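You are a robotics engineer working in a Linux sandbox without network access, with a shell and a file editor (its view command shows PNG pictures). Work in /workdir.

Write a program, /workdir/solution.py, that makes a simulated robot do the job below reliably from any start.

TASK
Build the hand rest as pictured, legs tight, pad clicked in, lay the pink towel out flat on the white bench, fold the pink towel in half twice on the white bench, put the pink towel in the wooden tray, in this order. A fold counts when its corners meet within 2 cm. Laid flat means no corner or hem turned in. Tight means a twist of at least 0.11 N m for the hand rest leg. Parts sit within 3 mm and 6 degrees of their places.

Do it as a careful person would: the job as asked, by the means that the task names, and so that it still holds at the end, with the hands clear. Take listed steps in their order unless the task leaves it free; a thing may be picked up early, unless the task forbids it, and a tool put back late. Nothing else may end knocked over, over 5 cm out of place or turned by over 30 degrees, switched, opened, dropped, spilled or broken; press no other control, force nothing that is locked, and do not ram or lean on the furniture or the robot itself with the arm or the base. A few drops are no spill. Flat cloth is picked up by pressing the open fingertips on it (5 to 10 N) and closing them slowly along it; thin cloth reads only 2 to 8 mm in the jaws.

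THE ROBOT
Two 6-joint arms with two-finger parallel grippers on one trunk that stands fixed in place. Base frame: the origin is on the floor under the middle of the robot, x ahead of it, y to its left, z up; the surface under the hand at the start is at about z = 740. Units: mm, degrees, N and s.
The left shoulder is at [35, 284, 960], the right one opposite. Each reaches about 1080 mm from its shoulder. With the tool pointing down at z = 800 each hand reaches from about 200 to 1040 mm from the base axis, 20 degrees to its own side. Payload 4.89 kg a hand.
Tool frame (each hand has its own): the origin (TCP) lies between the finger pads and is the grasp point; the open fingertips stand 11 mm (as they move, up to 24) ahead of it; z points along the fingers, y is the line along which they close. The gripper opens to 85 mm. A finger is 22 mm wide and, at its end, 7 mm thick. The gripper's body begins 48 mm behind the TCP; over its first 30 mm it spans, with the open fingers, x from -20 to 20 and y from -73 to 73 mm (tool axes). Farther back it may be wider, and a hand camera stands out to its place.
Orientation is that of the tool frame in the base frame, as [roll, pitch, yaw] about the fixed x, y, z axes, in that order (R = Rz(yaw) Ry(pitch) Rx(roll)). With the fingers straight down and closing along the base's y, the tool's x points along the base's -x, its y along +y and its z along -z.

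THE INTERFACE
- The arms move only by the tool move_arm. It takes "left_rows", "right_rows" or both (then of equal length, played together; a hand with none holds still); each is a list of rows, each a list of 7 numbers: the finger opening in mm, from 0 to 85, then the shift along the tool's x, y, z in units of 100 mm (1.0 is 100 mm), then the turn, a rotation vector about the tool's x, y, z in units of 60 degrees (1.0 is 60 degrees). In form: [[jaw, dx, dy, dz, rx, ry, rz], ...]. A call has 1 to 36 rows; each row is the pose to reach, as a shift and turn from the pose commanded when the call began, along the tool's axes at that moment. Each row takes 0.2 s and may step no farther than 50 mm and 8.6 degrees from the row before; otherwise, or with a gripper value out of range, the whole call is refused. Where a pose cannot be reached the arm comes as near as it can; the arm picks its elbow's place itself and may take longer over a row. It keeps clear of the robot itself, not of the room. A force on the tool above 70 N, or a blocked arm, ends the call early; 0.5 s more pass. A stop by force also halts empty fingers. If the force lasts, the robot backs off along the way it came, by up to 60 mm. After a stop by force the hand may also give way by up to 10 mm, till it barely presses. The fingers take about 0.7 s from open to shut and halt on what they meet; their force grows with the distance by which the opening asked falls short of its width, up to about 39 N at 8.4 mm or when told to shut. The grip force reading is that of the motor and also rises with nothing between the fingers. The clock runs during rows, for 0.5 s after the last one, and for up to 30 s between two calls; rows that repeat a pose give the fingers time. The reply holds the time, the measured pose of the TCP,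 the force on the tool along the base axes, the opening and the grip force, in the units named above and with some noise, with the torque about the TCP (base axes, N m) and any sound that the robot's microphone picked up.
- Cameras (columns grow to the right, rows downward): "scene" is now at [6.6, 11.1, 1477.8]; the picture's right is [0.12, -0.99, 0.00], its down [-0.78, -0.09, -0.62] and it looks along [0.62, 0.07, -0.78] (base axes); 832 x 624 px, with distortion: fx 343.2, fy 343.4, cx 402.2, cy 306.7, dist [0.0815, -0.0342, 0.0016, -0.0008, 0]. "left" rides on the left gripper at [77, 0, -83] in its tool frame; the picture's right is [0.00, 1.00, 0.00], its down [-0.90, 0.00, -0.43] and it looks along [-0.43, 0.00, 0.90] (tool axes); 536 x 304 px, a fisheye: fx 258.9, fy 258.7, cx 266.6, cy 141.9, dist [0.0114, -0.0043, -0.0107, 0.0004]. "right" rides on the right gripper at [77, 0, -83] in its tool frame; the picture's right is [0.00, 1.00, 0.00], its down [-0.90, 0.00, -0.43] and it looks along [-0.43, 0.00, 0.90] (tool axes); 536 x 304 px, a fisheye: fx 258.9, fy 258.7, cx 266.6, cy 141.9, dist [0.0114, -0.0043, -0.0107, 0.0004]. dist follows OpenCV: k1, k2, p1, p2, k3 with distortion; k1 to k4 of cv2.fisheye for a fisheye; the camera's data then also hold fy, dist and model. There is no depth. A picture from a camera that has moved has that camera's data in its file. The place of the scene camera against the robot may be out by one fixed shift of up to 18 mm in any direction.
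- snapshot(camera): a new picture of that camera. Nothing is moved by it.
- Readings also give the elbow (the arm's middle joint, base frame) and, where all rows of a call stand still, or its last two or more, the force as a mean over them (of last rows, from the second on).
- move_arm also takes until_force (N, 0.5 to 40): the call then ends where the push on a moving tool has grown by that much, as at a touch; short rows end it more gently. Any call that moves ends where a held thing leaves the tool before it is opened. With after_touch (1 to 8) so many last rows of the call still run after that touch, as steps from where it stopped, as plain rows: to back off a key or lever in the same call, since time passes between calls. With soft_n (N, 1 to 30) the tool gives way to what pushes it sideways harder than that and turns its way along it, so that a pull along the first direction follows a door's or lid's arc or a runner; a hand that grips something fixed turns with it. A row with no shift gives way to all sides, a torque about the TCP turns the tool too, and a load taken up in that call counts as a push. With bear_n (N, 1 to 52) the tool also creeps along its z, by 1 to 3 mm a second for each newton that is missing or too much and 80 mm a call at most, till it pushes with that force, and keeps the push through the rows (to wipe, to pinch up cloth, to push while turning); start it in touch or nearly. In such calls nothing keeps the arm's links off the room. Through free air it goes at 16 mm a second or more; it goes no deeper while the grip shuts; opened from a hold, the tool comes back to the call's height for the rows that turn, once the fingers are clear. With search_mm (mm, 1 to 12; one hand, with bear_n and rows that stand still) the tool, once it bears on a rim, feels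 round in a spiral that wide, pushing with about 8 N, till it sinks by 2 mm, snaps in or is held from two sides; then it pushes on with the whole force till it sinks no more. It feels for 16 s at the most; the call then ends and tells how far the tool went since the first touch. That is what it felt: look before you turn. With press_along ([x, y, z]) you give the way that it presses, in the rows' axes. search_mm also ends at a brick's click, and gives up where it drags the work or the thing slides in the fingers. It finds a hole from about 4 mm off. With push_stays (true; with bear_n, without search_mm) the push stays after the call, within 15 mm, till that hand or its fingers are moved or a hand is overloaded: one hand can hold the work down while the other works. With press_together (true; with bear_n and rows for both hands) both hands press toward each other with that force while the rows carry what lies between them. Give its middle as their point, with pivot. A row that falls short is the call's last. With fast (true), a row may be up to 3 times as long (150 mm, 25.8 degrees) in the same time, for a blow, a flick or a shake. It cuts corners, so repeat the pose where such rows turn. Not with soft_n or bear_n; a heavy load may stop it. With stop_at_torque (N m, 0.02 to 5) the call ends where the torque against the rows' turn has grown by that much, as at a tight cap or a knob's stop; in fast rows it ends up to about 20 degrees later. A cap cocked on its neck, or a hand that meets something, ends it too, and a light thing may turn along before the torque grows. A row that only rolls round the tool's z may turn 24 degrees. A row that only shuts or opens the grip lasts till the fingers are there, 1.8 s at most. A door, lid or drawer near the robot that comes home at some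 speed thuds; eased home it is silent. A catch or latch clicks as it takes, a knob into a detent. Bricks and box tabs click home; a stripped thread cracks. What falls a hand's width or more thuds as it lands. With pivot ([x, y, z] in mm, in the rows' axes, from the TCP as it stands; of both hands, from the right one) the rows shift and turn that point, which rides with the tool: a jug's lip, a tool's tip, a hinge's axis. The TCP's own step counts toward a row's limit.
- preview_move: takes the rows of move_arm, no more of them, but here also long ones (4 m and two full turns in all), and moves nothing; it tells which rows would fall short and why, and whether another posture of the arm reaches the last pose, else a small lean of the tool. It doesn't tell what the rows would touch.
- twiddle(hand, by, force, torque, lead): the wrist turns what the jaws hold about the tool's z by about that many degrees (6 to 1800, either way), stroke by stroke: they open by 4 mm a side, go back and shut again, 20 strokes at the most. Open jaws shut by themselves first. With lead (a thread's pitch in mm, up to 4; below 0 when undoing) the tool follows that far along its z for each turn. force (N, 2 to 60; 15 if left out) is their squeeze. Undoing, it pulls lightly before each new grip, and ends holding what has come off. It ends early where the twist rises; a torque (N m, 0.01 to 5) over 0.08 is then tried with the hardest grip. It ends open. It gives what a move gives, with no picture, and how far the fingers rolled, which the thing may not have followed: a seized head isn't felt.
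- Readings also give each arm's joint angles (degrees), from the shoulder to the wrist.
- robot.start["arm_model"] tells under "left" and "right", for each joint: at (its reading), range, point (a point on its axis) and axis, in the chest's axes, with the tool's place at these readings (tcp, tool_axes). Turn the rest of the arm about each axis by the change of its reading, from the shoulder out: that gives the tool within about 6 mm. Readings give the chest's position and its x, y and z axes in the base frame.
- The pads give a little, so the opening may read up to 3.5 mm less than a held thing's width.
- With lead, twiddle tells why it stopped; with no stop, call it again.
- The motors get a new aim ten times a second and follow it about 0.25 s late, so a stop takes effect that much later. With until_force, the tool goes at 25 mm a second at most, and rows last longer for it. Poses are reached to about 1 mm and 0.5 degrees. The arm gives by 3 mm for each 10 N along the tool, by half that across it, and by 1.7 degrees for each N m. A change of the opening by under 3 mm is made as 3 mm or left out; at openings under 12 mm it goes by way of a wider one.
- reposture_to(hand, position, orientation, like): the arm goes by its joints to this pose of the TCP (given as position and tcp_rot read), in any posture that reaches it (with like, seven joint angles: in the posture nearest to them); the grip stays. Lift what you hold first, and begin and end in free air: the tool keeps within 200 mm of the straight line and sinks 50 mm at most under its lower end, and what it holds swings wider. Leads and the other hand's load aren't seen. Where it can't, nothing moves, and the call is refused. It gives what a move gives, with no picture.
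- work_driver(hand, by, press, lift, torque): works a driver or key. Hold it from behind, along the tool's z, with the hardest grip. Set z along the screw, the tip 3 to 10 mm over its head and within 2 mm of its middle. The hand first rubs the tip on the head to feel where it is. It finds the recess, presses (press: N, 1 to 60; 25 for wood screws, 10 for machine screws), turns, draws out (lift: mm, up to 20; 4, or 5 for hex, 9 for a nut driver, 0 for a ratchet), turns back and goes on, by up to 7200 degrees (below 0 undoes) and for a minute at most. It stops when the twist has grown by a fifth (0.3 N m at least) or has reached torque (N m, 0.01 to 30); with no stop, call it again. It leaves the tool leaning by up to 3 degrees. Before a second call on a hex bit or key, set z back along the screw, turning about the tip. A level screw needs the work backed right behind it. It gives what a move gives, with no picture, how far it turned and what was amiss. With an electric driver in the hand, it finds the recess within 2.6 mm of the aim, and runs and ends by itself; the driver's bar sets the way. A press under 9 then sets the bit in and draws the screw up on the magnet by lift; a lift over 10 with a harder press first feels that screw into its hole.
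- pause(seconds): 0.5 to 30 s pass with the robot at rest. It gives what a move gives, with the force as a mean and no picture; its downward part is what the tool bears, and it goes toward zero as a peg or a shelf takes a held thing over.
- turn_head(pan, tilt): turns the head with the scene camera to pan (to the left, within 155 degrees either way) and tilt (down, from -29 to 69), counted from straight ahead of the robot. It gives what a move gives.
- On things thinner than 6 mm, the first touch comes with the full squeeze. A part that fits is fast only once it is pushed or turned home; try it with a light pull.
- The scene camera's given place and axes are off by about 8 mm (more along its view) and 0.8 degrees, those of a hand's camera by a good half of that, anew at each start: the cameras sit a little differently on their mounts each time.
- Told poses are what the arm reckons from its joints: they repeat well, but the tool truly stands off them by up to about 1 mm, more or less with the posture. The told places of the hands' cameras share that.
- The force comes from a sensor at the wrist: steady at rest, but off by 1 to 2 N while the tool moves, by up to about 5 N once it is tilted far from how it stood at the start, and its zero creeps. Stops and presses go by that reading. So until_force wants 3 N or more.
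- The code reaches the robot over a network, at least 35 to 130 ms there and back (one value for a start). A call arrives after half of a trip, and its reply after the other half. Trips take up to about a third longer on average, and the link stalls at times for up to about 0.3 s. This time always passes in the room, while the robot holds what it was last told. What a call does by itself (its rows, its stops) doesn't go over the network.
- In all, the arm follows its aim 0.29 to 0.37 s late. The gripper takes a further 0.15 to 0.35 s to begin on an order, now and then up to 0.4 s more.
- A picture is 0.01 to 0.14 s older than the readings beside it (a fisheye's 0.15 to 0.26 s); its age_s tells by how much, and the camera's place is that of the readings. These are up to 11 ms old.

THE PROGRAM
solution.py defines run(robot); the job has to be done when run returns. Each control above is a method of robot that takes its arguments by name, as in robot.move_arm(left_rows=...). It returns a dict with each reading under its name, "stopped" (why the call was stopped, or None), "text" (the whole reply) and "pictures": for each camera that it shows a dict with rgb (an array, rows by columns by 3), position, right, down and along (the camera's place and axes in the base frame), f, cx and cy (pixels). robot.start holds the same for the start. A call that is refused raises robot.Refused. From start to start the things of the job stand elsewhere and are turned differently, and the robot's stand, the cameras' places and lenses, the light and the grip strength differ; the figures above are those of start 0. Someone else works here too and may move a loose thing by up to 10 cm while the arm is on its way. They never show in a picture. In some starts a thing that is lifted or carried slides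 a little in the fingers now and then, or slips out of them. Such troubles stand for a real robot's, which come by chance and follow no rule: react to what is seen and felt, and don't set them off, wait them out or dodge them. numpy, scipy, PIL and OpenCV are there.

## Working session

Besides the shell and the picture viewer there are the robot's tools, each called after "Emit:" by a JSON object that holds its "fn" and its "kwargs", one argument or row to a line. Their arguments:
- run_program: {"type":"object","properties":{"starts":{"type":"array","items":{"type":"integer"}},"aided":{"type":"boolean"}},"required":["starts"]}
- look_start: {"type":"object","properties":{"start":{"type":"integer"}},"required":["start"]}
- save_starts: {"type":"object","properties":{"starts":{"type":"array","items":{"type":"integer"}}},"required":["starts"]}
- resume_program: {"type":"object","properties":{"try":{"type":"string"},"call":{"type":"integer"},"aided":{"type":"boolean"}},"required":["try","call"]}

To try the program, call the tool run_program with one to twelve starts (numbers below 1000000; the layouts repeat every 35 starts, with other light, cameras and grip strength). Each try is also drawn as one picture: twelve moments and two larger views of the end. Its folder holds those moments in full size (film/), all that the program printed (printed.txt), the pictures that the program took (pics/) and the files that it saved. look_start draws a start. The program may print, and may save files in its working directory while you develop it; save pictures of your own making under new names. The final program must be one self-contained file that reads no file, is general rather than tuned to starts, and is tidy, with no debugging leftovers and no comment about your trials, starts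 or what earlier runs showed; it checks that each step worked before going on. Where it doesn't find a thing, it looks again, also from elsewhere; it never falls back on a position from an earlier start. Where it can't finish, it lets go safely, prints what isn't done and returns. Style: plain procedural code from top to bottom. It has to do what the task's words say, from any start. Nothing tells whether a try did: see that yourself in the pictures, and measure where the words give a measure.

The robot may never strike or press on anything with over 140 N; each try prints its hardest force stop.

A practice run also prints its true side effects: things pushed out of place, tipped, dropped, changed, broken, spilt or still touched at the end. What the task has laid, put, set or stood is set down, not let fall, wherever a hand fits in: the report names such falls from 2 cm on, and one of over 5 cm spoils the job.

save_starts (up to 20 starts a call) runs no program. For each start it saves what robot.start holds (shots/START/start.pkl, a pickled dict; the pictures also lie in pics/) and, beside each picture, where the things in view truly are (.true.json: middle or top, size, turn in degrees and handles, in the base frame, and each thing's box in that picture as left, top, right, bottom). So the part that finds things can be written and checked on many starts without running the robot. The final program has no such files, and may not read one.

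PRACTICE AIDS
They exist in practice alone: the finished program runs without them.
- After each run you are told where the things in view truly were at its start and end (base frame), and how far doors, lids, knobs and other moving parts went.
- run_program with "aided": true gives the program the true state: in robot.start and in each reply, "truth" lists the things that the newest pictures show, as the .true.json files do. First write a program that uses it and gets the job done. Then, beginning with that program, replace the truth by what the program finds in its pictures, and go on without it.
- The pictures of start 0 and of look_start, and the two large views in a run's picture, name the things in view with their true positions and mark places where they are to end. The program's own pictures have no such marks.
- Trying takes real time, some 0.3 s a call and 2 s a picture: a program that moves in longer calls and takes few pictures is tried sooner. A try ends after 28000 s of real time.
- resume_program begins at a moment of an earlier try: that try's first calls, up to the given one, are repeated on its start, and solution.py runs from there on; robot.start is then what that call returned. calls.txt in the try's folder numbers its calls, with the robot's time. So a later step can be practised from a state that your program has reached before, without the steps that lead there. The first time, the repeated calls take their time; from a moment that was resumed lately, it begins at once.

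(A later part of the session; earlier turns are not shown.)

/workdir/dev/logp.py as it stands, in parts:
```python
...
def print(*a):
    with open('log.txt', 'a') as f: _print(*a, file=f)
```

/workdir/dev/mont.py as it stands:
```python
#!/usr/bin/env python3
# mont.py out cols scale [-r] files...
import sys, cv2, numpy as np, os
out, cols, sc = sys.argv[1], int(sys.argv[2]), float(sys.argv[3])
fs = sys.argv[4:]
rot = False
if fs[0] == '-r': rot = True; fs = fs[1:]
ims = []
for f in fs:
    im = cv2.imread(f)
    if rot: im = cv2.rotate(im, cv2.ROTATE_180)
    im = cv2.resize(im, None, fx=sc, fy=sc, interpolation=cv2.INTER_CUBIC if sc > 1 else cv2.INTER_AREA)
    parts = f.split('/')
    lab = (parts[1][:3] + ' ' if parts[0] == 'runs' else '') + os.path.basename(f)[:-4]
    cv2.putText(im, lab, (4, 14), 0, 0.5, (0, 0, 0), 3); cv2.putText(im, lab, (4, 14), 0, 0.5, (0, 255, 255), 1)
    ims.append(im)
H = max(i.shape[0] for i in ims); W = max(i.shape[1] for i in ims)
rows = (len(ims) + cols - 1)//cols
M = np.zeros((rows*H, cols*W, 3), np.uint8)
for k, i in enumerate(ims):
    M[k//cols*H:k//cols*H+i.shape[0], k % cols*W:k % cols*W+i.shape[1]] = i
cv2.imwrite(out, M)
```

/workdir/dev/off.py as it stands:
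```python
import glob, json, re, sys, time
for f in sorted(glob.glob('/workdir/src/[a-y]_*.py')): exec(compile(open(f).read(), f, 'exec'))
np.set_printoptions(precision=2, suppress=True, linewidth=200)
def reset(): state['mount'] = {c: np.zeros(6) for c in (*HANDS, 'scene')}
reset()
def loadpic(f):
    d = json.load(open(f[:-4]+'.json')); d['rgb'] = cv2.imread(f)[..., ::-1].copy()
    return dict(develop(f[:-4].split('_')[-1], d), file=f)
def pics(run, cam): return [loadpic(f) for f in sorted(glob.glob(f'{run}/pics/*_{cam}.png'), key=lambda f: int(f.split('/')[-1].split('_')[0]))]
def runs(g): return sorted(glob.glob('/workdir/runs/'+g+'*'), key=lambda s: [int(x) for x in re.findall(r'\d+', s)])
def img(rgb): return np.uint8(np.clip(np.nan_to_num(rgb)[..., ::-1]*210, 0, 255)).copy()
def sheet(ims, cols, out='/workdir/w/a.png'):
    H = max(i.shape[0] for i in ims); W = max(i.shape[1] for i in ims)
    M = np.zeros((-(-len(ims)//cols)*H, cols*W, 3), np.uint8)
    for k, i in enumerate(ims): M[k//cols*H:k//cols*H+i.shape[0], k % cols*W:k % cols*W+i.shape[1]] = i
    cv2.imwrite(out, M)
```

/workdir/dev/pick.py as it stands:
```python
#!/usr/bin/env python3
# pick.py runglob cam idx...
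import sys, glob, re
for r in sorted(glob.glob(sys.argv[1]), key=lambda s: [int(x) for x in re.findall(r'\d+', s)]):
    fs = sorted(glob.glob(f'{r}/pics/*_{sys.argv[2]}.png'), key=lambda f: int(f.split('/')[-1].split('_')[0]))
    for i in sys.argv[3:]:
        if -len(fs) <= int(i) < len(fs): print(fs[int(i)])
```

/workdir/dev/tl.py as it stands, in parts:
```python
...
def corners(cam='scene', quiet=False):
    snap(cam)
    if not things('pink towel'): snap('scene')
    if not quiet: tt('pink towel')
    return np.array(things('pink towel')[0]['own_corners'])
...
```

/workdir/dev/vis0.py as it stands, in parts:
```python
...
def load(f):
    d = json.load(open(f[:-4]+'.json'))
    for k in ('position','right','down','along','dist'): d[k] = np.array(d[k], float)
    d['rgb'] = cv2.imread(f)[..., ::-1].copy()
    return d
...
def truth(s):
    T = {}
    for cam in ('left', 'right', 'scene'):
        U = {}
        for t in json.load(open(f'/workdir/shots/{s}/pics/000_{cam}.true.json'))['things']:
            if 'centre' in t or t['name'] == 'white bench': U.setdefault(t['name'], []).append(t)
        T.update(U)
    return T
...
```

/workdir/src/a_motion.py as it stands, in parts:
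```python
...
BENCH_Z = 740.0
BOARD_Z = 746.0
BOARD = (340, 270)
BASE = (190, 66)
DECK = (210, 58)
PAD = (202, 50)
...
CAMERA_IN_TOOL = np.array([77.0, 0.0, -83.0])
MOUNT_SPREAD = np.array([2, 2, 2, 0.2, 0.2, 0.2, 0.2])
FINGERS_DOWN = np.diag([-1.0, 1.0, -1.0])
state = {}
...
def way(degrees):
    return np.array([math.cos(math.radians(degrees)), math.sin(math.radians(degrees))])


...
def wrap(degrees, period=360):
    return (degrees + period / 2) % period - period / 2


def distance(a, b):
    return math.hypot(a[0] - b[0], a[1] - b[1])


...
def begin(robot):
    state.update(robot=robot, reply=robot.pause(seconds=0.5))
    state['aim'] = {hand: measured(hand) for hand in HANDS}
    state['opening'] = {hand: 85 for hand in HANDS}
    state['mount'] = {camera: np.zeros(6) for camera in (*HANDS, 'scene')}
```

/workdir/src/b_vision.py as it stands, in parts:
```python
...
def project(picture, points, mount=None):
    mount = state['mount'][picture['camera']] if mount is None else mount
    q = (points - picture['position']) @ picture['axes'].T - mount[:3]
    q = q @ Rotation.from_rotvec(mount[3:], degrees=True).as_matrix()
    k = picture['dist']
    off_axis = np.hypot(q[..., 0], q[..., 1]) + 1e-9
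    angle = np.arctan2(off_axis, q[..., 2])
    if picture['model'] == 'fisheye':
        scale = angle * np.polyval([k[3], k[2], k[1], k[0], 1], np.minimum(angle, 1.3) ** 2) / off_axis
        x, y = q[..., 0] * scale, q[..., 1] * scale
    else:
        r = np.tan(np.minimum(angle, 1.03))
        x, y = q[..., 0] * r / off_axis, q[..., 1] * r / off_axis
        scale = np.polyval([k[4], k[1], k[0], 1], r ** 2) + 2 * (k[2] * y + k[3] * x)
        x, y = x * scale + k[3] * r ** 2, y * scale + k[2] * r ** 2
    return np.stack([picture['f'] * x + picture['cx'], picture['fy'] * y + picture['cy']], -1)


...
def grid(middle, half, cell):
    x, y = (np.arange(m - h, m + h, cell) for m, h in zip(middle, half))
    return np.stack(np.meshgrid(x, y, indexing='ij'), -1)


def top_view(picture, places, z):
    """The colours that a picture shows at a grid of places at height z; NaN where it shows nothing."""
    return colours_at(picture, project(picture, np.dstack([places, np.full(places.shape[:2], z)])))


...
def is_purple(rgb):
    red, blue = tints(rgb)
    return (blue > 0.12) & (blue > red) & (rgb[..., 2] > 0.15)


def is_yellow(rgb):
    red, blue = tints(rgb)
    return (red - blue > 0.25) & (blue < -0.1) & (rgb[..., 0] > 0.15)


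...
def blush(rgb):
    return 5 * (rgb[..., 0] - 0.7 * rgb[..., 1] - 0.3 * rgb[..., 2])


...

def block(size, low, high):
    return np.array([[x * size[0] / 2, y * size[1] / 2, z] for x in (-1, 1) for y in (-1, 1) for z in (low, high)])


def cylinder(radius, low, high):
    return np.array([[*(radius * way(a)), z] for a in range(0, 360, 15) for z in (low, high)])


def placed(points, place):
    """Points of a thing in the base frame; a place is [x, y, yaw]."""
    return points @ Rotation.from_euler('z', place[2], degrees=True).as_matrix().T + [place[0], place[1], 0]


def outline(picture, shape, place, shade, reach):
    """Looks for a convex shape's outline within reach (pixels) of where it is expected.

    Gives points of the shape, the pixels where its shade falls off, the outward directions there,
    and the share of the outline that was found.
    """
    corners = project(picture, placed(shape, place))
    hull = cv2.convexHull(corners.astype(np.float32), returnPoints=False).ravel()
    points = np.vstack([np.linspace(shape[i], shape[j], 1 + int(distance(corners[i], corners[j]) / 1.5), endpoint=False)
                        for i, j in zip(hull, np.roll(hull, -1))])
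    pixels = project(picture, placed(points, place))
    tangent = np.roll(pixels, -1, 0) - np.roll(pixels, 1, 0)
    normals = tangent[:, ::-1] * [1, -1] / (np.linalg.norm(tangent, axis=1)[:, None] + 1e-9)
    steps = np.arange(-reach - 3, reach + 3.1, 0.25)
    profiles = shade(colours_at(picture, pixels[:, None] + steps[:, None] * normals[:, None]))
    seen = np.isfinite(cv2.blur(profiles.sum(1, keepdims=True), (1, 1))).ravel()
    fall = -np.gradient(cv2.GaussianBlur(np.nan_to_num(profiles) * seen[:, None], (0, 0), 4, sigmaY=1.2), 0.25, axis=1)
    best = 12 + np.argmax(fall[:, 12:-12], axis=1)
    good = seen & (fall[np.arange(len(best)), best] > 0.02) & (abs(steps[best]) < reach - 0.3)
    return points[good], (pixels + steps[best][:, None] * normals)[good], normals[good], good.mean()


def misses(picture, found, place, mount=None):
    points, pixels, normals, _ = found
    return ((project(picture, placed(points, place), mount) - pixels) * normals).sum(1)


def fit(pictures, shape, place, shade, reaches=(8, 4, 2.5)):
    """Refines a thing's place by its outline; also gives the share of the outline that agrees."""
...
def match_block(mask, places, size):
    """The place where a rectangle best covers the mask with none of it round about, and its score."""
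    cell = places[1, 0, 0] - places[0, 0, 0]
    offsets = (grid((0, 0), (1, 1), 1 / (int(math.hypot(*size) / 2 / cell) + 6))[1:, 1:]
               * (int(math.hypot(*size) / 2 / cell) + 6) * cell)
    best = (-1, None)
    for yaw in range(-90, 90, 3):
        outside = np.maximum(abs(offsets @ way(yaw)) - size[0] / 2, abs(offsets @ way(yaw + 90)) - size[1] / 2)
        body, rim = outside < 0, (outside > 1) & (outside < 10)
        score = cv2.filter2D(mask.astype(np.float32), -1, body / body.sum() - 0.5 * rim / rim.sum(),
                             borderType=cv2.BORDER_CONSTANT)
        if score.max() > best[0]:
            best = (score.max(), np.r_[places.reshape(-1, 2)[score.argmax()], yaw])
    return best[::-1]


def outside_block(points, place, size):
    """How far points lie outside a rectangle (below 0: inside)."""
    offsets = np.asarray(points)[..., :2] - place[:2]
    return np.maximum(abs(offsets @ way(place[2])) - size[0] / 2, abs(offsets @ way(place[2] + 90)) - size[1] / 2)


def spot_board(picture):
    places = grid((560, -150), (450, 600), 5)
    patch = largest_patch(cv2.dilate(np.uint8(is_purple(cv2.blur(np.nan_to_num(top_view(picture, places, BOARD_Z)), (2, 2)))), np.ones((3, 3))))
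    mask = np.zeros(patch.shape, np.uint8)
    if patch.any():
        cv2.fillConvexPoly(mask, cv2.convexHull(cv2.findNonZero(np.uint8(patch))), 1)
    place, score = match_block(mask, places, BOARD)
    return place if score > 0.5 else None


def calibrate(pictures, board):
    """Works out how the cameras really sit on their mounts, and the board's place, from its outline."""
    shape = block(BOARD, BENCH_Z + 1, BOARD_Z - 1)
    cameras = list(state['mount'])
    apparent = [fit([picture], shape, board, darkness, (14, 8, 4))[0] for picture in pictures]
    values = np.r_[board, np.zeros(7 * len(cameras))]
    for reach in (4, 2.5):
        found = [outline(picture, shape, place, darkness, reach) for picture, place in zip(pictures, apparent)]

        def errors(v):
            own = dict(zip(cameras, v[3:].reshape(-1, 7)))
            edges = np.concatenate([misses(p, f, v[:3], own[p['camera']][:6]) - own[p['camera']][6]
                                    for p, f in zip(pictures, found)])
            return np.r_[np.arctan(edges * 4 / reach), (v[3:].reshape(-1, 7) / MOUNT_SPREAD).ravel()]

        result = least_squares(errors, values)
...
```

```bash
cd /workdir; cat > /tmp/c.py <<'E'
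exec(open('/workdir/dev/off.py').read())
ims=[]
for r in runs('011'):
    reset(); T=json.load(open(r+'/truth.json')); tr=lambda n,i=0: np.r_[T[n][i]['centre'][:2], wrap(T[n][i]['yaw'],180)]
    R=pics(r,'right')[1:]
    B=np.r_[tr('purple work board')[:2],0]; shape=block(BOARD,741,745)
    app=[fit([p],shape,B,darkness,(14,8,4))[0] for p in R]
    F=[outline(p,shape,a,darkness,5) for p,a in zip(R,app)]
    def pic2(p,v): return dict(p,position=p['position']+v[7:10],axes=p['axes']@Rotation.from_rotvec(v[10:13],degrees=True).as_matrix().T,f=p['f']*(1+v[13]/100),fy=p['fy']*(1+v[13]/100))
    for sp in ([5,5,5,.5,.5,.5,1]+[1e-3]*7,[5,5,5,.5,.5,.5,1,1,1,1,.3,.3,.3,1e-3],[5,5,5,.5,.5,.5,1,1,1,1,.3,.3,.3,1]):
        def e(v): return np.r_[np.arctan(2*np.concatenate([misses(pic2(p,v),f,B,v[:6])-v[6] for p,f in zip(R,F)])),v/sp]
        res=least_squares(e,np.zeros(14)); 
        print(r[-2:],'%.3f'%(np.median(abs(res.fun))/2),res.x) if sp[-1]==1 else print('%.3f'%(np.median(abs(res.fun))/2),end=' ')
    if r[-2:] in ('42','45','62'):
      for k in (0,1,2,5):
        p,f=R[k],F[k]; im=img(p['rgb']); m=misses(pic2(p,res.x),f,B,res.x[:6])-res.x[6]
        for q,n,d in zip(f[1],f[2],m): cv2.line(im,tuple(np.int32(q)),tuple(np.int32(q-n*np.clip(d,-2,2)*15)),(0,0,255))
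        ims.append(im[:,30:-30])
sheet(ims,4)
E
python3 /tmp/c.py
```

```text
0.278 0.175 35 0.173 [ 1.78 -0.48 -7.14 -0.21 -0.24  0.09 -0.27  0.68  1.87  0.53 -0.23  0.18 -0.18 -0.42]
0.314 0.171 37 0.163 [ 0.02 -3.75  1.88 -0.02  0.49 -0.23 -0.18 -1.35 -0.26 -0.08 -0.02 -0.04 -0.02 -0.46]
0.248 0.146 42 0.150 [-0.01 -0.29 -2.73  0.06  0.51 -0.04  0.23  0.77  1.43  0.35 -0.14 -0.11  0.05 -0.04]
0.302 0.180 45 0.194 [ 3.13  5.52  4.38 -0.34 -0.03  0.66 -0.19 -1.06  1.23  0.49  0.15  0.06 -0.03 -0.47]
0.225 0.160 46 0.161 [-0.63  3.86 -7.91 -0.92  0.01 -0.33 -0.02  1.07  0.09 -2.52 -0.12  0.11 -0.02 -0.28]
0.202 0.141 53 0.141 [-4.05 -1.71 -0.91  0.07  0.15  0.28 -0.02 -0.8   0.01 -0.42 -0.1  -0.09  0.05 -0.02]
0.242 0.143 54 0.142 [ 0.27  1.21  4.   -0.13 -0.03  0.07  0.18  0.19 -0.46 -0.18  0.03 -0.07  0.01 -0.1 ]
0.232 0.175 56 0.169 [ 2.24 -3.46  5.12 -0.72  0.34  0.66 -0.31  0.83  1.08  1.17 -0.16  0.18 -0.01 -0.51]
0.462 0.179 62 0.175 [-0.64 -1.22  9.3  -0.05  0.06 -0.62 -0.34  0.04  1.4   0.75  0.01  0.15 -0.27 -0.37]
0.220 0.138 67 0.134 [-1.54  3.11  1.97 -0.14  0.09 -0.12 -0.05 -0.7   0.81  1.12 -0.16 -0.07  0.05 -0.31]
```

View /workdir/w/a.png

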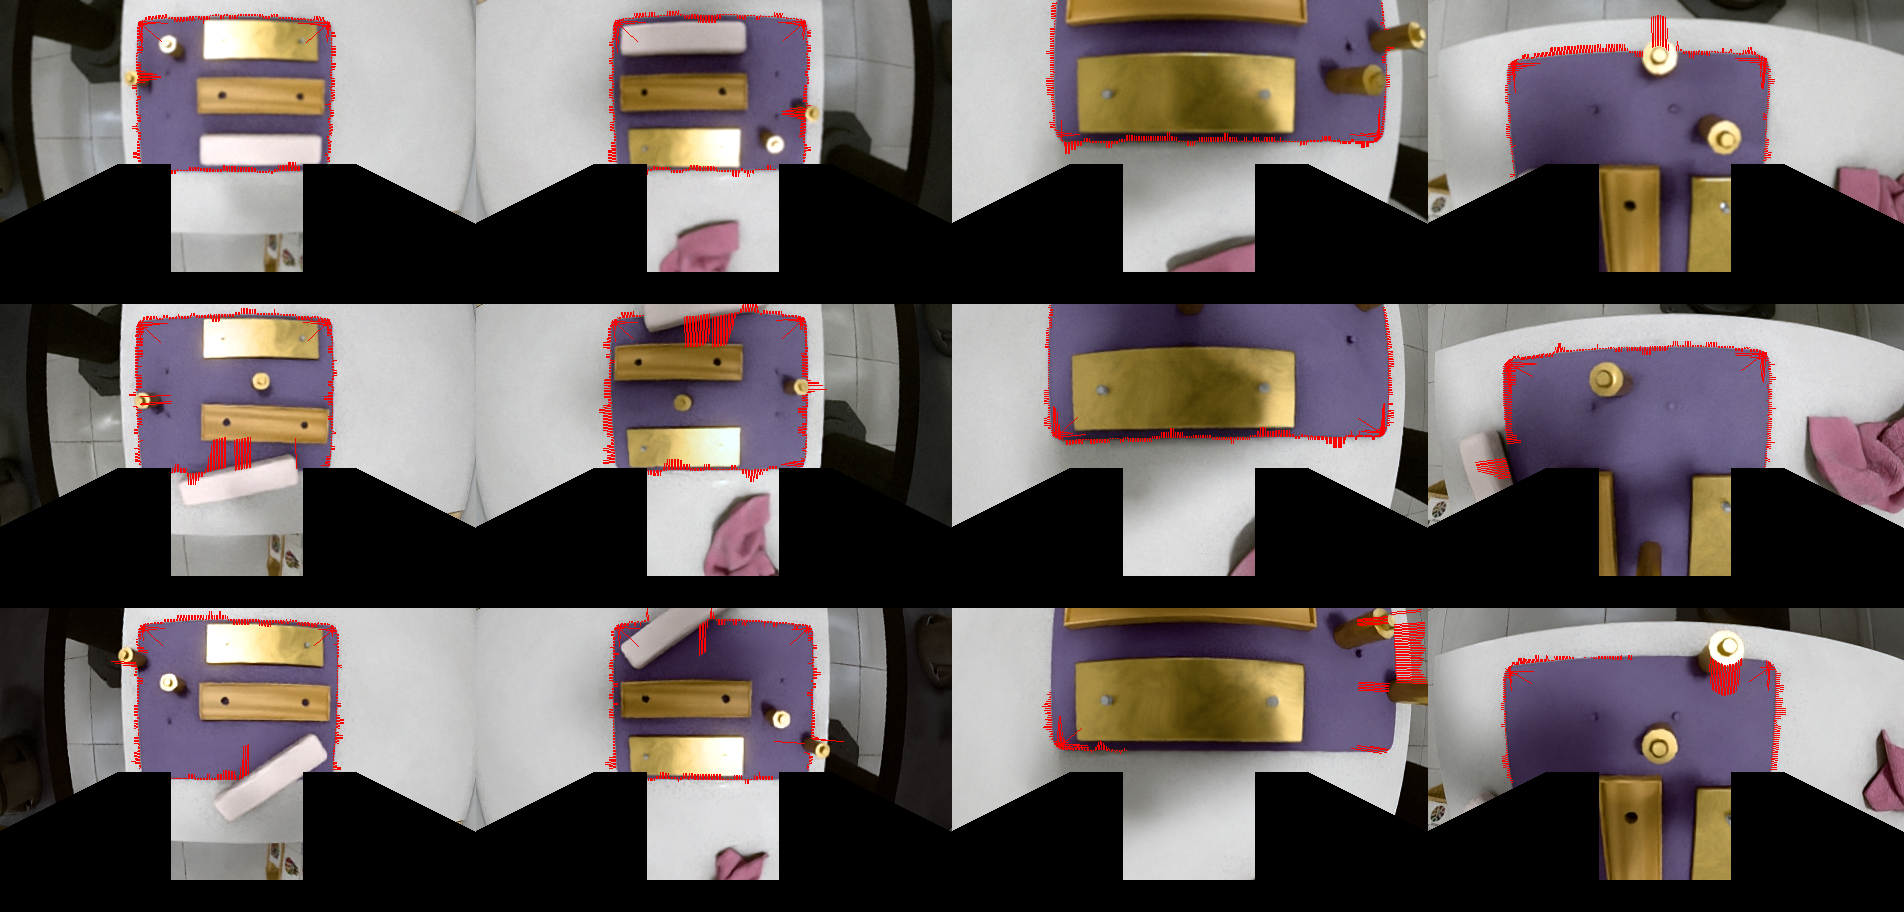

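```bash
cd /workdir; python3 - <<'E'
s=open('src/b_vision.py').read()
s=s.replace("""    q = (points - picture['position']) @ picture['axes'].T - mount[:3]
    q = q @ Rotation.from_rotvec(mount[3:], degrees=True).as_matrix()
""","""    twist, sag = Rotation.from_rotvec([mount[3:6], [*mount[6:8], 0]], degrees=True).as_matrix()
    q = ((points - picture['position']) @ (sag @ picture['axes'].T) - mount[:3]) @ twist
""")
s=s.replace("seen = np.isfinite(cv2.blur(profiles.sum(1, keepdims=True), (1, 1))).ravel()","seen = np.isfinite(profiles).all(1)")
s=s.replace("""def block(size, low, high):
    return np.array([[x * size[0] / 2, y * size[1] / 2, z] for x in (-1, 1) for y in (-1, 1) for z in (low, high)])


def cylinder(radius, low, high):
    return np.array([[*(radius * way(a)), z] for a in range(0, 360, 15) for z in (low, high)])
""","""def block(size, low, high, rounding=0.0):
    \"\"\"Points on the rims of an upright block with rounded corners.\"\"\"
    rim = [np.sign(way(a)) * (np.array(size) / 2 - rounding) + rounding * way(a) for a in np.arange(7.5, 360, 15)]
    return np.unique([[*point, z] for point in rim for z in (low, high)], axis=0)
""")
s=s.replace("""    offsets = (grid((0, 0), (1, 1), 1 / (int(math.hypot(*size) / 2 / cell) + 6))[1:, 1:]
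               * (int(math.hypot(*size) / 2 / cell) + 6) * cell)
""","""    half = (math.hypot(*size) // (2 * cell) + 7) * cell
    offsets = grid((0, 0), (half, half), cell)[1:, 1:]
""").replace("outside = np.maximum(abs(offsets @ way(yaw)) - size[0] / 2, abs(offsets @ way(yaw + 90)) - size[1] / 2)","outside = outside_block(offsets, np.array([0, 0, yaw]), size)")
i=s.index('def spot_board')
s=s[:i]+'''def spot_board(picture):
    places = grid((560, -150), (450, 600), 5)
    rgb = top_view(picture, places, BOARD_Z)
    place, score = match_block(is_purple(rgb) + 0.6 * is_yellow(rgb), places, BOARD)
    return place if score > 0.45 else None


def calibrate(pictures, board):
    """Works out how a camera really sits on its mount, and the board's place, from the board's outline."""
    shape = block(BOARD, BENCH_Z + 1, BOARD_Z - 1, 12)
    apparent = [fit([picture], shape, board, darkness, (16, 8, 4))[0] for picture in pictures]
    values = np.r_[board, np.zeros(len(MOUNT_SPREAD))]
    for reach in (7, 4, 2.5):
        found = [outline(picture, shape, place, darkness, reach) for picture, place in zip(pictures, apparent)]

        def errors(v):
            edges = np.concatenate([misses(p, f, v[:3], v[3:]) - v[-1] for p, f in zip(pictures, found)])
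            return np.r_[np.arctan(edges * 4 / reach), v[3:] / MOUNT_SPREAD]

        result = least_squares(errors, values)
        values = result.x
        state['mount'][pictures[0]['camera']] = values[3:]
        apparent = [values[:3]] * len(pictures)
    return values[:3], np.mean(abs(result.fun) < 0.8)
'''
open('src/b_vision.py','w').write(s)
s=open('src/a_motion.py').read()
s=s.replace("np.array([2, 2, 2, 0.2, 0.2, 0.2, 0.2])","np.array([2.5, 2.5, 4, 0.25, 0.25, 0.25, 0.1, 0.1, 0.2])").replace("np.zeros(6) for camera","np.zeros(len(MOUNT_SPREAD)) for camera")
open('src/a_motion.py','w').write(s)
E
sed -i 's/np.zeros(6) for c/np.zeros(9) for c/' dev/off.py
cat > /tmp/c.py <<'E'
exec(open('/workdir/dev/off.py').read())
import pickle
M={}; ims=[]
for r in runs('011'):
    reset(); T=json.load(open(r+'/truth.json')); tr=lambda n,i=0: np.r_[T[n][i]['centre'][:2], wrap(T[n][i]['yaw'],180)]
    S_,R,L=pics(r,'scene'),pics(r,'right'),pics(r,'left')
    b0=spot_board(S_[1]); b1=spot_board(R[1]); B=np.r_[tr('purple work board')[:2],0]
    b,q=calibrate([R[1],R[2],R[3],R[6]],b1); bl,ql=calibrate([L[1],L[2],L[3]],b1)
    print(r[-2:], b0-B, b1-B, b-B, '%.2f'%q, bl-B, '%.2f'%ql, state['mount']['right'])
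    M[r]=(state['mount'],b)
    out=[]
    for n,p,sh,sd,i in (('hand rest base',[R[3]],block(BASE,747,756.5),yellowness,0),('hand rest deck',[R[4]],block(DECK,746,762),yellowness,0),('wrist pad',[R[5]],block(PAD,746,775,5),blush,0),('hand rest leg',[R[3],R[4]],block((24,24),746,806,12),yellowness,0),('hand rest leg',[R[6]],block((24,24),746,806,12),yellowness,1)):
        pl,q=fit(p,sh,tr(n,i)+[2,-2,1],sd); out.append('%s %.2f'%((pl-tr(n,i)-(b-B)).round(1)[:2 if 'leg' in n else 3],q))
        if 'pad' in n and len(ims)<12:
            f=outline(p[0],sh,pl,sd,4); uv=project(p[0],placed(sh,tr(n)+b-B))
            for im in (img(p[0]['rgb']), img(np.dstack([blush(p[0]['rgb'])*1.5+0.4]*3))):
                im=cv2.resize(im[50:140,135:405],None,fx=3.5,fy=3.5,interpolation=cv2.INTER_CUBIC)
                for q in f[1]: cv2.circle(im,tuple(np.int32((q-[134.5,49.5])*3.5)),1,(0,0,255))
                for q in uv: cv2.circle(im,tuple(np.int32((q-[134.5,49.5])*3.5)),1,(0,160,0))
                ims.append(im)
    print('     ',*out)
pickle.dump(M,open('/workdir/w/m011.pkl','wb')); sheet(ims[:4]+ims[8:],2)
E
python3 /tmp/c.py
```

```text
35 [ -5. -10.   0.] [0. 0. 0.] [ 0.82 -0.22  0.13] 0.96 [0.49 1.39 0.41] 0.95 [ 1.53  1.29 -8.37  0.   -0.22  0.11 -0.02  0.01 -0.13]
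      [-0.2  0.2 -0. ] 1.00 [-0.3  0.1  0. ] 1.00 [ 2.4  0.1 -0.2] 0.62 [-0.5 -0.5] 0.95 [-0.2 -0.3] 0.95
37 [25.  0.  0.] [0. 0. 0.] [0.97 0.95 0.01] 0.94 [1.27 2.03 0.27] 0.95 [ 0.25 -3.24  1.3   0.08  0.47 -0.25  0.04  0.01  0.06]
      [-0.3 -0.   0. ] 0.99 [ 0.7 -0.3 -0.1] 1.00 [-4.  -0.9  0.4] 0.70 [ 0.2 -0.3] 0.93 [ 0.4 -0.5] 0.89
42 [-10.  -5.   0.] [-5.  0.  0.] [-0.86 -0.82 -0.03] 0.98 [-0.96  0.79  0.24] 0.97 [ 0.5   0.32 -3.    0.12  0.46 -0.1  -0.07 -0.09  0.23]
      [-0.5 -0.1  0. ] 0.93 [-0.5 -0.1  0.1] 0.99 [ 2.5 -0.9 -0.2] 0.64 [ 0.4 -0.4] 0.69 [0.3 0.5] 0.81
45 [ 20. -15.   0.] [-5.  5.  0.] [ 1.16 -0.12  0.03] 0.94 [-0.07 -0.83 -0.03] 0.90 [ 3.07  6.36  3.34 -0.21 -0.01  0.63  0.28  0.07  0.1 ]
      [ 0.1 -0.1 -0. ] 1.00 [ 0.4 -0.5 -0.1] 1.00 [3.7 0.4 0.2] 0.71 [ 0.4 -0.4] 0.62 [ 0.  -0.1] 0.97
46 [10.  5.  0.] [ 0. 10.  0.] [-0.53  1.1   0.19] 0.97 [-0.43  1.58  0.19] 0.97 [-0.9   4.41 -6.08 -0.79  0.09 -0.49  0.03  0.05  0.07]
      [-0.3  0.1  0. ] 1.00 [0.2 0.2 0. ] 1.00 [-0.4  0.2  0.5] 0.84 [-0.  -0.3] 0.72 [ 0.3 -0.7] 1.00
53 [ 10. -10.   0.] [5. 0. 0.] [0.94 0.31 0.05] 0.97 [0.16 2.32 0.32] 0.96 [-4.29 -1.75 -0.62  0.06  0.2   0.18 -0.06 -0.09 -0.05]
      [-0.1  0.2  0. ] 0.99 [ 0.  0. -0.] 1.00 [ 1.2 -0.9 -0.2] 0.56 [ 0.  -0.2] 0.92 [-0.4 -0.1] 0.99
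54 [15. 20.  0.] [0. 5. 0.] [-0.44  0.84 -0.06] 0.98 [0.97 2.1  0.24] 0.98 [ 0.4   1.3   3.97 -0.1  -0.05  0.14  0.07 -0.04  0.16]
      [ 0.3 -0.2 -0.2] 0.98 [-0.  -0.3 -0.2] 1.00 [ 2.7 -0.6 -0.2] 0.76 [ 0.5 -0.2] 0.38 [ 0.3 -0.2] 0.74
56 [-40. -30. -90.] [-5.  5.  0.] [0.94 1.08 0.3 ] 0.99 [0.14 0.9  0.28] 0.95 [ 2.14 -1.    2.91 -0.43  0.41  0.37  0.08 -0.   -0.12]
      [-0.4  0.2 -0.1] 1.00 [-0.3 -0.3  0. ] 1.00 [ 0.3 -1.8 -0.1] 0.84 [-0.6 -0.7] 0.59 [ 0.1 -1. ] 0.93
62 [-5.  0.  0.] [5. 0. 0.] [ 0.64 -0.48  0.08] 0.98 [ 1.18 -1.04  0.04] 0.96 [-0.91 -0.18  9.05  0.1   0.05 -0.45  0.11  0.08  0.02]
      [-0.  0. -0.] 1.00 [ 0.2 -0.1  0. ] 1.00 [2.1 1.2 0. ] 0.69 [ 0.3 -0.4] 0.90 [ 1.3 -2.4] 0.58
67 [  5. -10.   0.] [0. 5. 0.] [0.68 0.13 0.03] 0.97 [2.26 1.56 0.25] 0.95 [-1.03  3.86  0.1  -0.08  0.06 -0.24 -0.04 -0.06  0.05]
      [-0.  -0.1  0. ] 0.99 [-0.1  0.2  0.1] 1.00 [ 2.  -0.3  0.6] 0.81 [ 0.  -0.2] 0.50 [-0.6  0.4] 0.93
```

View /workdir/w/a.png

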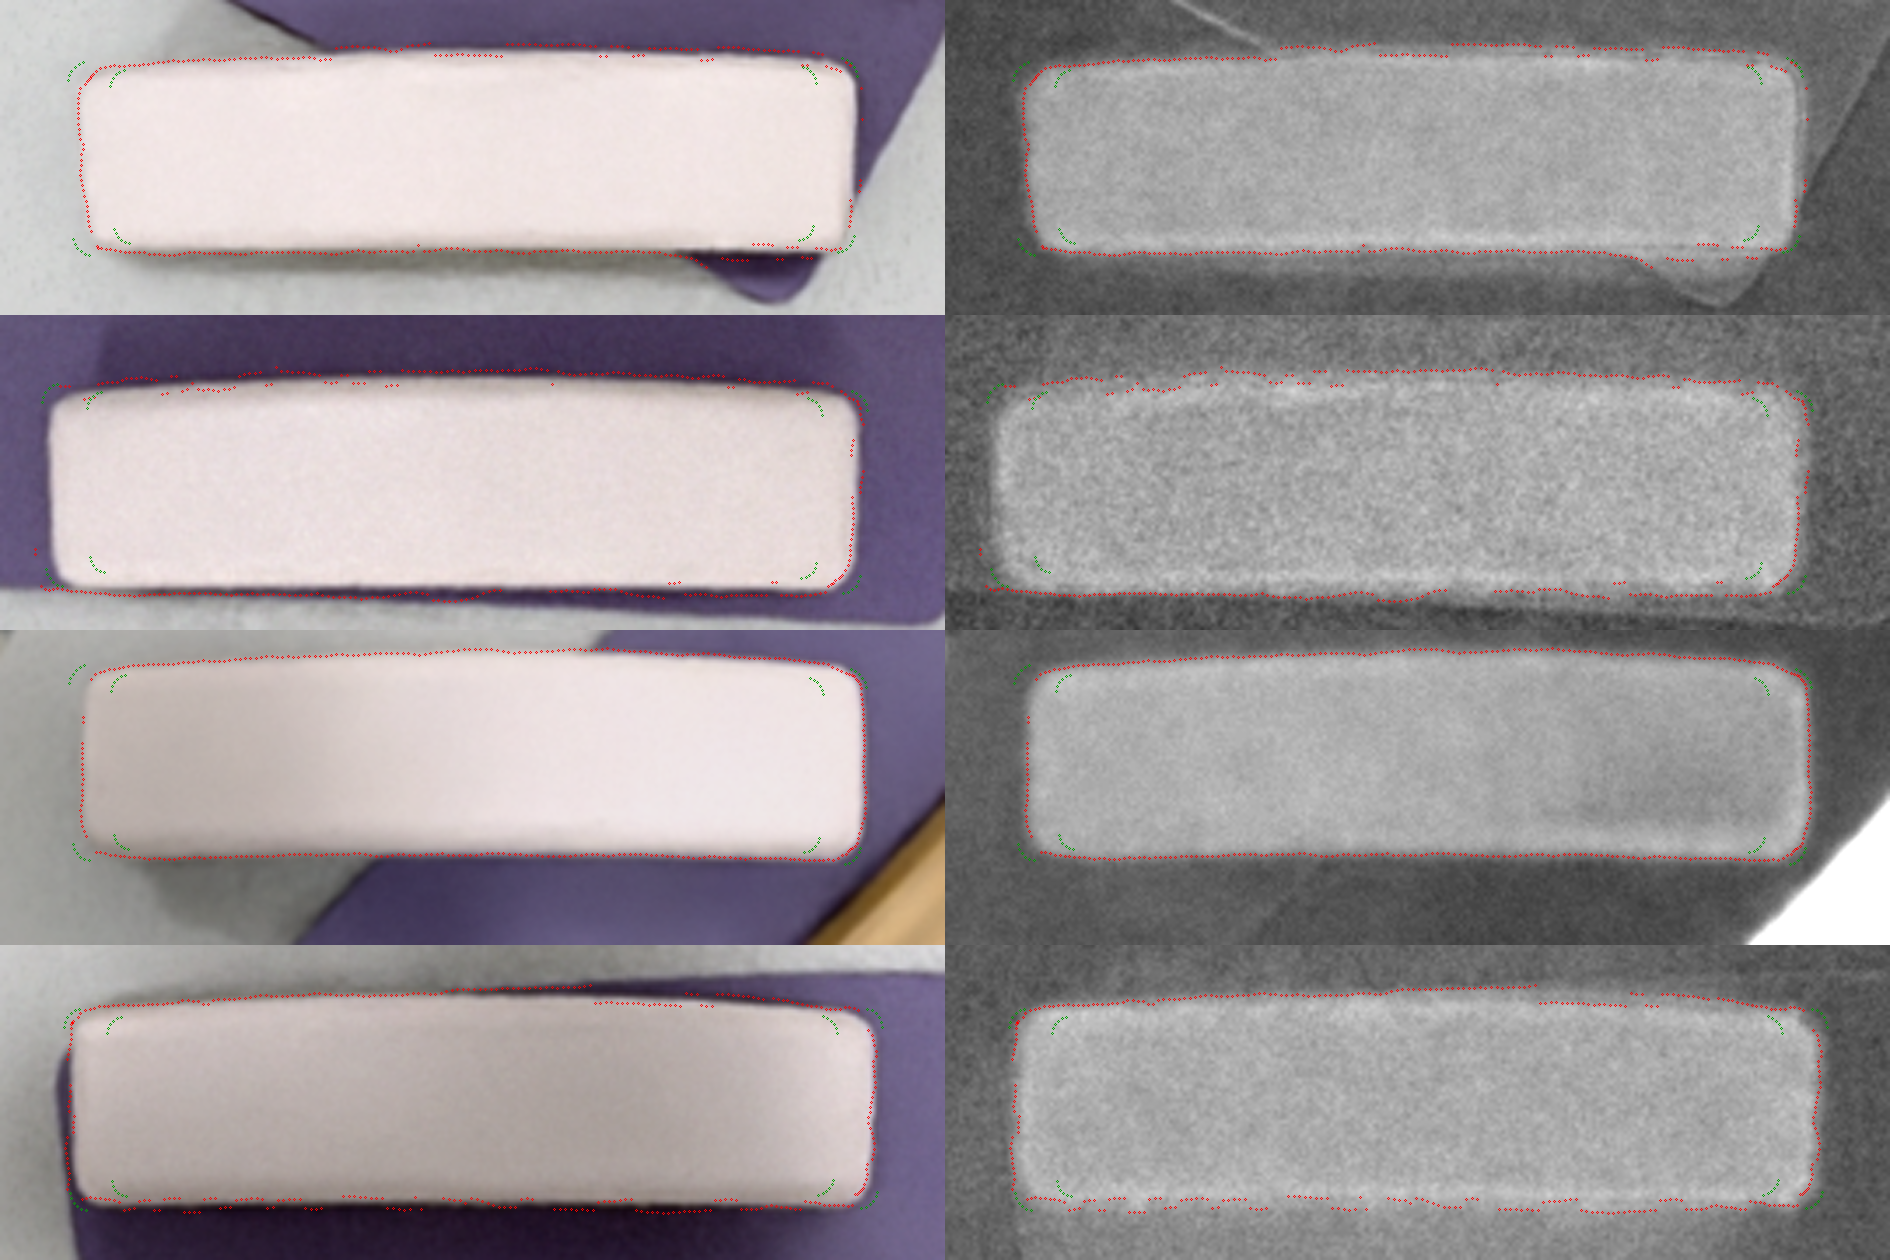

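```bash
cd /workdir; cat dev/e3.py | head -70; cat runs/005_start{1,2,3}/{log,printed}.txt 2>/dev/null | grep -v TRUE | grep -E "stop|heard|touch" | sed 's/real [0-9]* //; s/ T \[[^]]*\]//' | cut -c1-330 | head -24
```

```text
def assemble(robot):
    h = 'right'
    base = things('hand rest base')[0]; deck = things('hand rest deck')[0]; pad = things('wrist pad')[0]; legs = things('hand rest leg')
    b = np.array(base['centre'])
    for leg, dx, off, tq in zip(legs, (65, -65), ([2, 0, 0], [0, 3.5, 0]), (0.16, 0.25)):
        c = np.array(leg['centre']); s = b+[dx, 0, 0]+off
        move({h: [([c[0], c[1], 860], down(0), 45), ([c[0], c[1], 800], None, None, 25)]})
        jaws({h: [0]}); show(h, 'grip')
        move({h: [([c[0], c[1], 890],), ([s[0], s[1], 890],), ([s[0], s[1], 826],)]})
        jaws({h: [0]*3}, bear_n=8, search_mm=5); show(h, 'search')
        snap(h); tt('hand rest leg', 'hand rest base')
        for k in range(3):
            r = sync(h, robot.twiddle(hand=h, by=1800, lead=1.25, torque=tq)); show(h, 'twiddle')
            if r['stopped']: break
        p, R = aim(h)
        go(h, p+[0, 0, 60], jaw=45)
        snap(h); tt('hand rest leg', 'hand rest base')
        print(S['r']['right_joint angles'])
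        go(h, R=down(0), turn=20, fast=True)
    c = np.array(deck['centre'])
    move({h: [([c[0], c[1], 880], down(0), 76), ([c[0], c[1], 768.5], None, None, 25)]}); show(h)
    jaws({h: [0]}); show(h, 'grip'); snap(h)
    move({h: [([c[0], c[1], 880],), ([b[0], b[1], 880],), ([b[0], b[1], 855],)]}); snap(h); tt('hand rest deck')
    jaws({h: [0]*3}, bear_n=15, search_mm=5); show(h, 'search'); snap(h); tt('hand rest deck')
    jaws({h: [0]*8}, bear_n=28); show(h, 'press'); snap(h); tt('hand rest deck')
    jaws({h: [76]})
    go(h, aim(h)[0]+[0, 0, 70]); snap(h); tt('hand rest deck', 'hand rest base')
    c = np.array(pad['centre'])
    move({h: [([c[0], c[1], 900], down(pad['yaw']), 72), ([c[0], c[1], 779], None, None, 25)]}); show(h)
    jaws({h: [0]}); show(h, 'grip'); snap(h)
    move({h: [([c[0], c[1], 900],), ([b[0], b[1], 900], down(0)), ([b[0], b[1], 872],)]}); snap(h); tt('wrist pad')
    jaws({h: [0]*3}, bear_n=10, search_mm=5); show(h, 'search'); snap(h); tt('wrist pad')
    jaws({h: [0]*8}, bear_n=28); show(h, 'press'); snap(h); tt('wrist pad')
    jaws({h: [76]})
    go(h, aim(h)[0]+[0, 0, 70]); snap(h); tt('hand rest deck', 'hand rest base', 'wrist pad')
def towel1(robot, k):
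    h = 'left'
    tw = things('pink towel')[0]
    c = np.array(tw['own_corners'][0]); m = np.array(tw['centre'])
    go(h, [m[0], m[1], 1000], down(0, -25)); snap(h)
    d = (m-c)[:2]; d /= np.linalg.norm(d)
    g = c[:2]+d*20
    yaw = math.degrees(math.atan2(d[1], d[0]))
    move({h: [([*g, 860], down(yaw), 40), ([*g, 745+tip(40)+4], None, None, 30)]}); snap(h)
    jaws({h: [40]*3}, bear_n=6); show(h, 'bear')
    jaws({h: [32, 24, 16, 8, 0, 0]}, bear_n=6); show(h, 'pinch'); snap(h)
    move({h: [([*g, 900], None, None, 30), ([m[0], m[1], 1250], down(0), None, 40)]}, hold=4); show(h, 'lift')
    snap(h); snap('scene'); tt('pink towel')
    go('right', [m[0], m[1]-250, 1000], down(90, 65)); show('right'); snap('right'); tt('pink towel')
    if k == 0:
        move({h: [([m[0]+300, m[1]-50, 1190], None, None, 40), ([m[0]-100, m[1], 790], None, None, 30)]})
    else:
        move({h: [([m[0]-100, m[1], 1190], None, None, 40), ([m[0]+300, m[1]-50, 790], None, None, 30)]})
    show(h); snap('scene'); tt('pink towel')
    jaws({h: [50]})
    move({h: [(aim(h)[0]+[0, 0, 100], None, 85), ([m[0]+100, m[1], 1100], down(0, -25))]})
    snap(h); snap('scene'); tt('pink towel')
def run(robot):
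    begin(robot)
    key = round(robot.start['left_position'][0])
    if key in (543, 544): assemble(robot)
    elif key in (546, 547): towel1(robot, 0)
    else: towel1(robot, 1)
search t 9.8 [661.7, -202.9, 815.1] [179.9, -0.3, 180.0] F [0.0, -0.2, 0.5] w 23.4 27.4 ['the right tool went since the first touch: [0.1, -0.1, -5.2]', 'stopped in row 3 (right hand): it sank and bears again, or is held from two sides; the commanded pose is now the measured one']
twiddle t 95.5 [661.6, -202.2, 813.3] [-180.0, 0.1, -171.5] F [0.7, -0.2, 0.2] w 35.7 0.1 ['fingers rolled: 18.0', 'strokes: 2', 'stopped: the twist at the wrist rose to the torque asked for']
search t 112.7 [530.6, -203.2, 815.2] [-180.0, 0.4, -180.0] F [0.9, 0.0, 1.4] w 24.1 26.5 ['the right tool went since the first touch: [0.4, -3.6, -6.0]', 'stopped in row 3 (right hand): it sank and bears again, or is held from two sides; the commanded pose is now the measured one']
twiddle t 202.4 [529.5, -204.0, 813.4] [179.9, -0.8, -144.6] F [0.0, -0.1, -0.5] w 35.7 0.0 ['fingers rolled: 57.0', 'strokes: 2', 'stopped: the twist at the wrist rose to the torque asked for']
search t 230.7 [593.1, -201.6, 838.8] [-179.8, 0.9, -179.1] F [3.7, -5.5, 8.7] w 58.1 27.1 ['the right tool went since the first touch: [-2.0, 1.3, -0.7]']
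search t 262.5 [593.0, -202.6, 861.6] [-179.9, 0.3, -179.1] F [6.7, 1.3, 6.8] w 50.0 26.8 ['the right tool went since the first touch: [-2.3, -0.4, -0.3]']
press t 265.0 [593.2, -202.4, 859.1] [-179.8, 1.1, -179.1] F [3.8, 1.6, 27.2] w 50.0 26.3 ['heard: snap']
```

```bash
cd /workdir; cat > /tmp/c.py <<'E'
exec(open('/workdir/dev/off.py').read())
for r in runs('007'):
    for l in open(r+'/log.txt'):
        m=re.search(r'(\[\[.*\]\]) ([\d.]+) ([\d.]+) \{',l)
        if m and float(m[2])>0.9:
            C=np.array(eval(m[1])); print(r[-7:],[round(distance(C[i],C[(i+1)%4])) for i in range(4)],round(distance(C[0],C[2])),round(distance(C[1],C[3])),C[:,2],m[2],m[3],C[:,0])
E
python3 /tmp/c.py
```

```text
_start3 [374, 268, 374, 279] 469 457 [743. 755. 745. 747.] 0.99 755.0 [323. 696. 693. 319.]
_start5 [374, 244, 374, 278] 464 448 [743. 752. 747. 743.] 0.95 768.0 [319. 693. 718. 346.]
_start6 [378, 239, 365, 279] 461 444 [744. 745. 754. 743.] 0.93 774.0 [268. 646. 669. 307.]
_start8 [375, 237, 374, 278] 461 447 [744. 753. 751. 743.] 0.95 773.0 [325. 700. 709. 336.]
start15 [374, 248, 371, 278] 467 444 [745. 751. 745. 743.] 0.96 766.0 [282. 656. 675. 305.]
start19 [373, 239, 372, 279] 465 442 [743. 755. 752. 743.] 0.95 769.0 [300. 672. 678. 306.]
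start20 [374, 270, 375, 277] 467 461 [745. 750. 743. 743.] 1.0 751.0 [432. 805. 794. 419.]
start24 [375, 260, 372, 279] 470 451 [743. 749. 745. 743.] 0.98 753.0 [366. 741. 755. 383.]
```

```bash
cd /workdir; for s in 5 8; do grep -E "TRUE|stretch|laid|OFF" runs/007_start$s/log.txt | sed -n 6,11p | sed 's/\.0,/,/g; s/TRUE pink towel//' | cut -c1-170; done; python3 dev/mont.py w/a.png 4 0.9 -r $(python3 dev/pick.py 'runs/007_start[568]' left 1 2 3 4) $(python3 dev/pick.py 'runs/007_start19' left 1 2 3 4)
```

```text
stretch t 56.0 real 380 [266.1, 203.8, 1158.4] [180, -0.1, -89.9] F [-0.4, -2.8, -0.1] T [-0.02, -0.03, -0.06] w 4.4 21.4 ["stopped in row 5 (left hand): the force on the
stretch t 56.0 real 380 [264.3, -31.5, 1157.8] [-179.9, 0, -90.2] F [1.1, 2.8, -0.3] T [0.01, 0.12, -0.1] w 4.4 33.3 ["stopped in row 5 (left hand): the force on the tool
    [274, 89, 976.0]    [[272, 220, 784.0], [265, 219, 1134.0], [263, -57, 1140.0], [241, -52, 811.0]] 0.1 1148.0 {}
laid t 62.8 real 432 [664, 199.9, 775.4] [180, 0, -89.9] F [-1, -1.2, 0.3] T [-0.06, -0.1, -0.04] w 4.4 21.5 []
laid t 62.8 real 432 [664.4, -28.5, 775.5] [-179.9, -0.1, -90.1] F [0.2, 0.9, 0.7] T [0.06, 0.05, -0.06] w 4.4 32.9 []
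    [515, 84, 744.0]    [[319, 212, 743.0], [693, 219, 752.0], [718, -24, 747.0], [346, -65, 743.0]] 0.95 768.0 {}
stretch t 63.0 real 436 [265.4, 304.5, 1158.0] [179.7, 0.4, -89.8] F [-0.3, -1.8, 0.1] T [-0.11, 0.02, -0.08] w 4.1 29.2 ["stopped in row 6 (left hand): the force on the 
stretch t 63.0 real 436 [265.8, 62.1, 1159.4] [179.8, 0.1, -90.1] F [0.3, 2.2, -0.4] T [0.03, 0, -0.07] w 4.4 28.8 ["stopped in row 6 (left hand): the force on the tool c
    [261, 194, 974.0]    [[220, 334, 795.0], [263, 318, 1132.0], [266, 43, 1146.0], [216, 65, 802.0]] 0.14 1146.0 {}
laid t 69.0 real 481 [666.3, 299.8, 777.9] [179.9, 0.4, -89.9] F [0.3, 0.1, 0.4] T [-0.11, 0.08, -0.04] w 4.1 28.7 []
laid t 69.0 real 481 [664.7, 68, 776.4] [179.9, 0, -90.0] F [-0.3, 0.5, 0.1] T [-0.02, -0.01, -0.05] w 4.4 28.9 []
    [513, 191, 744.0]    [[325, 329, 744.0], [700, 311, 753.0], [709, 74, 751.0], [336, 51, 743.0]] 0.95 773.0 {}
```

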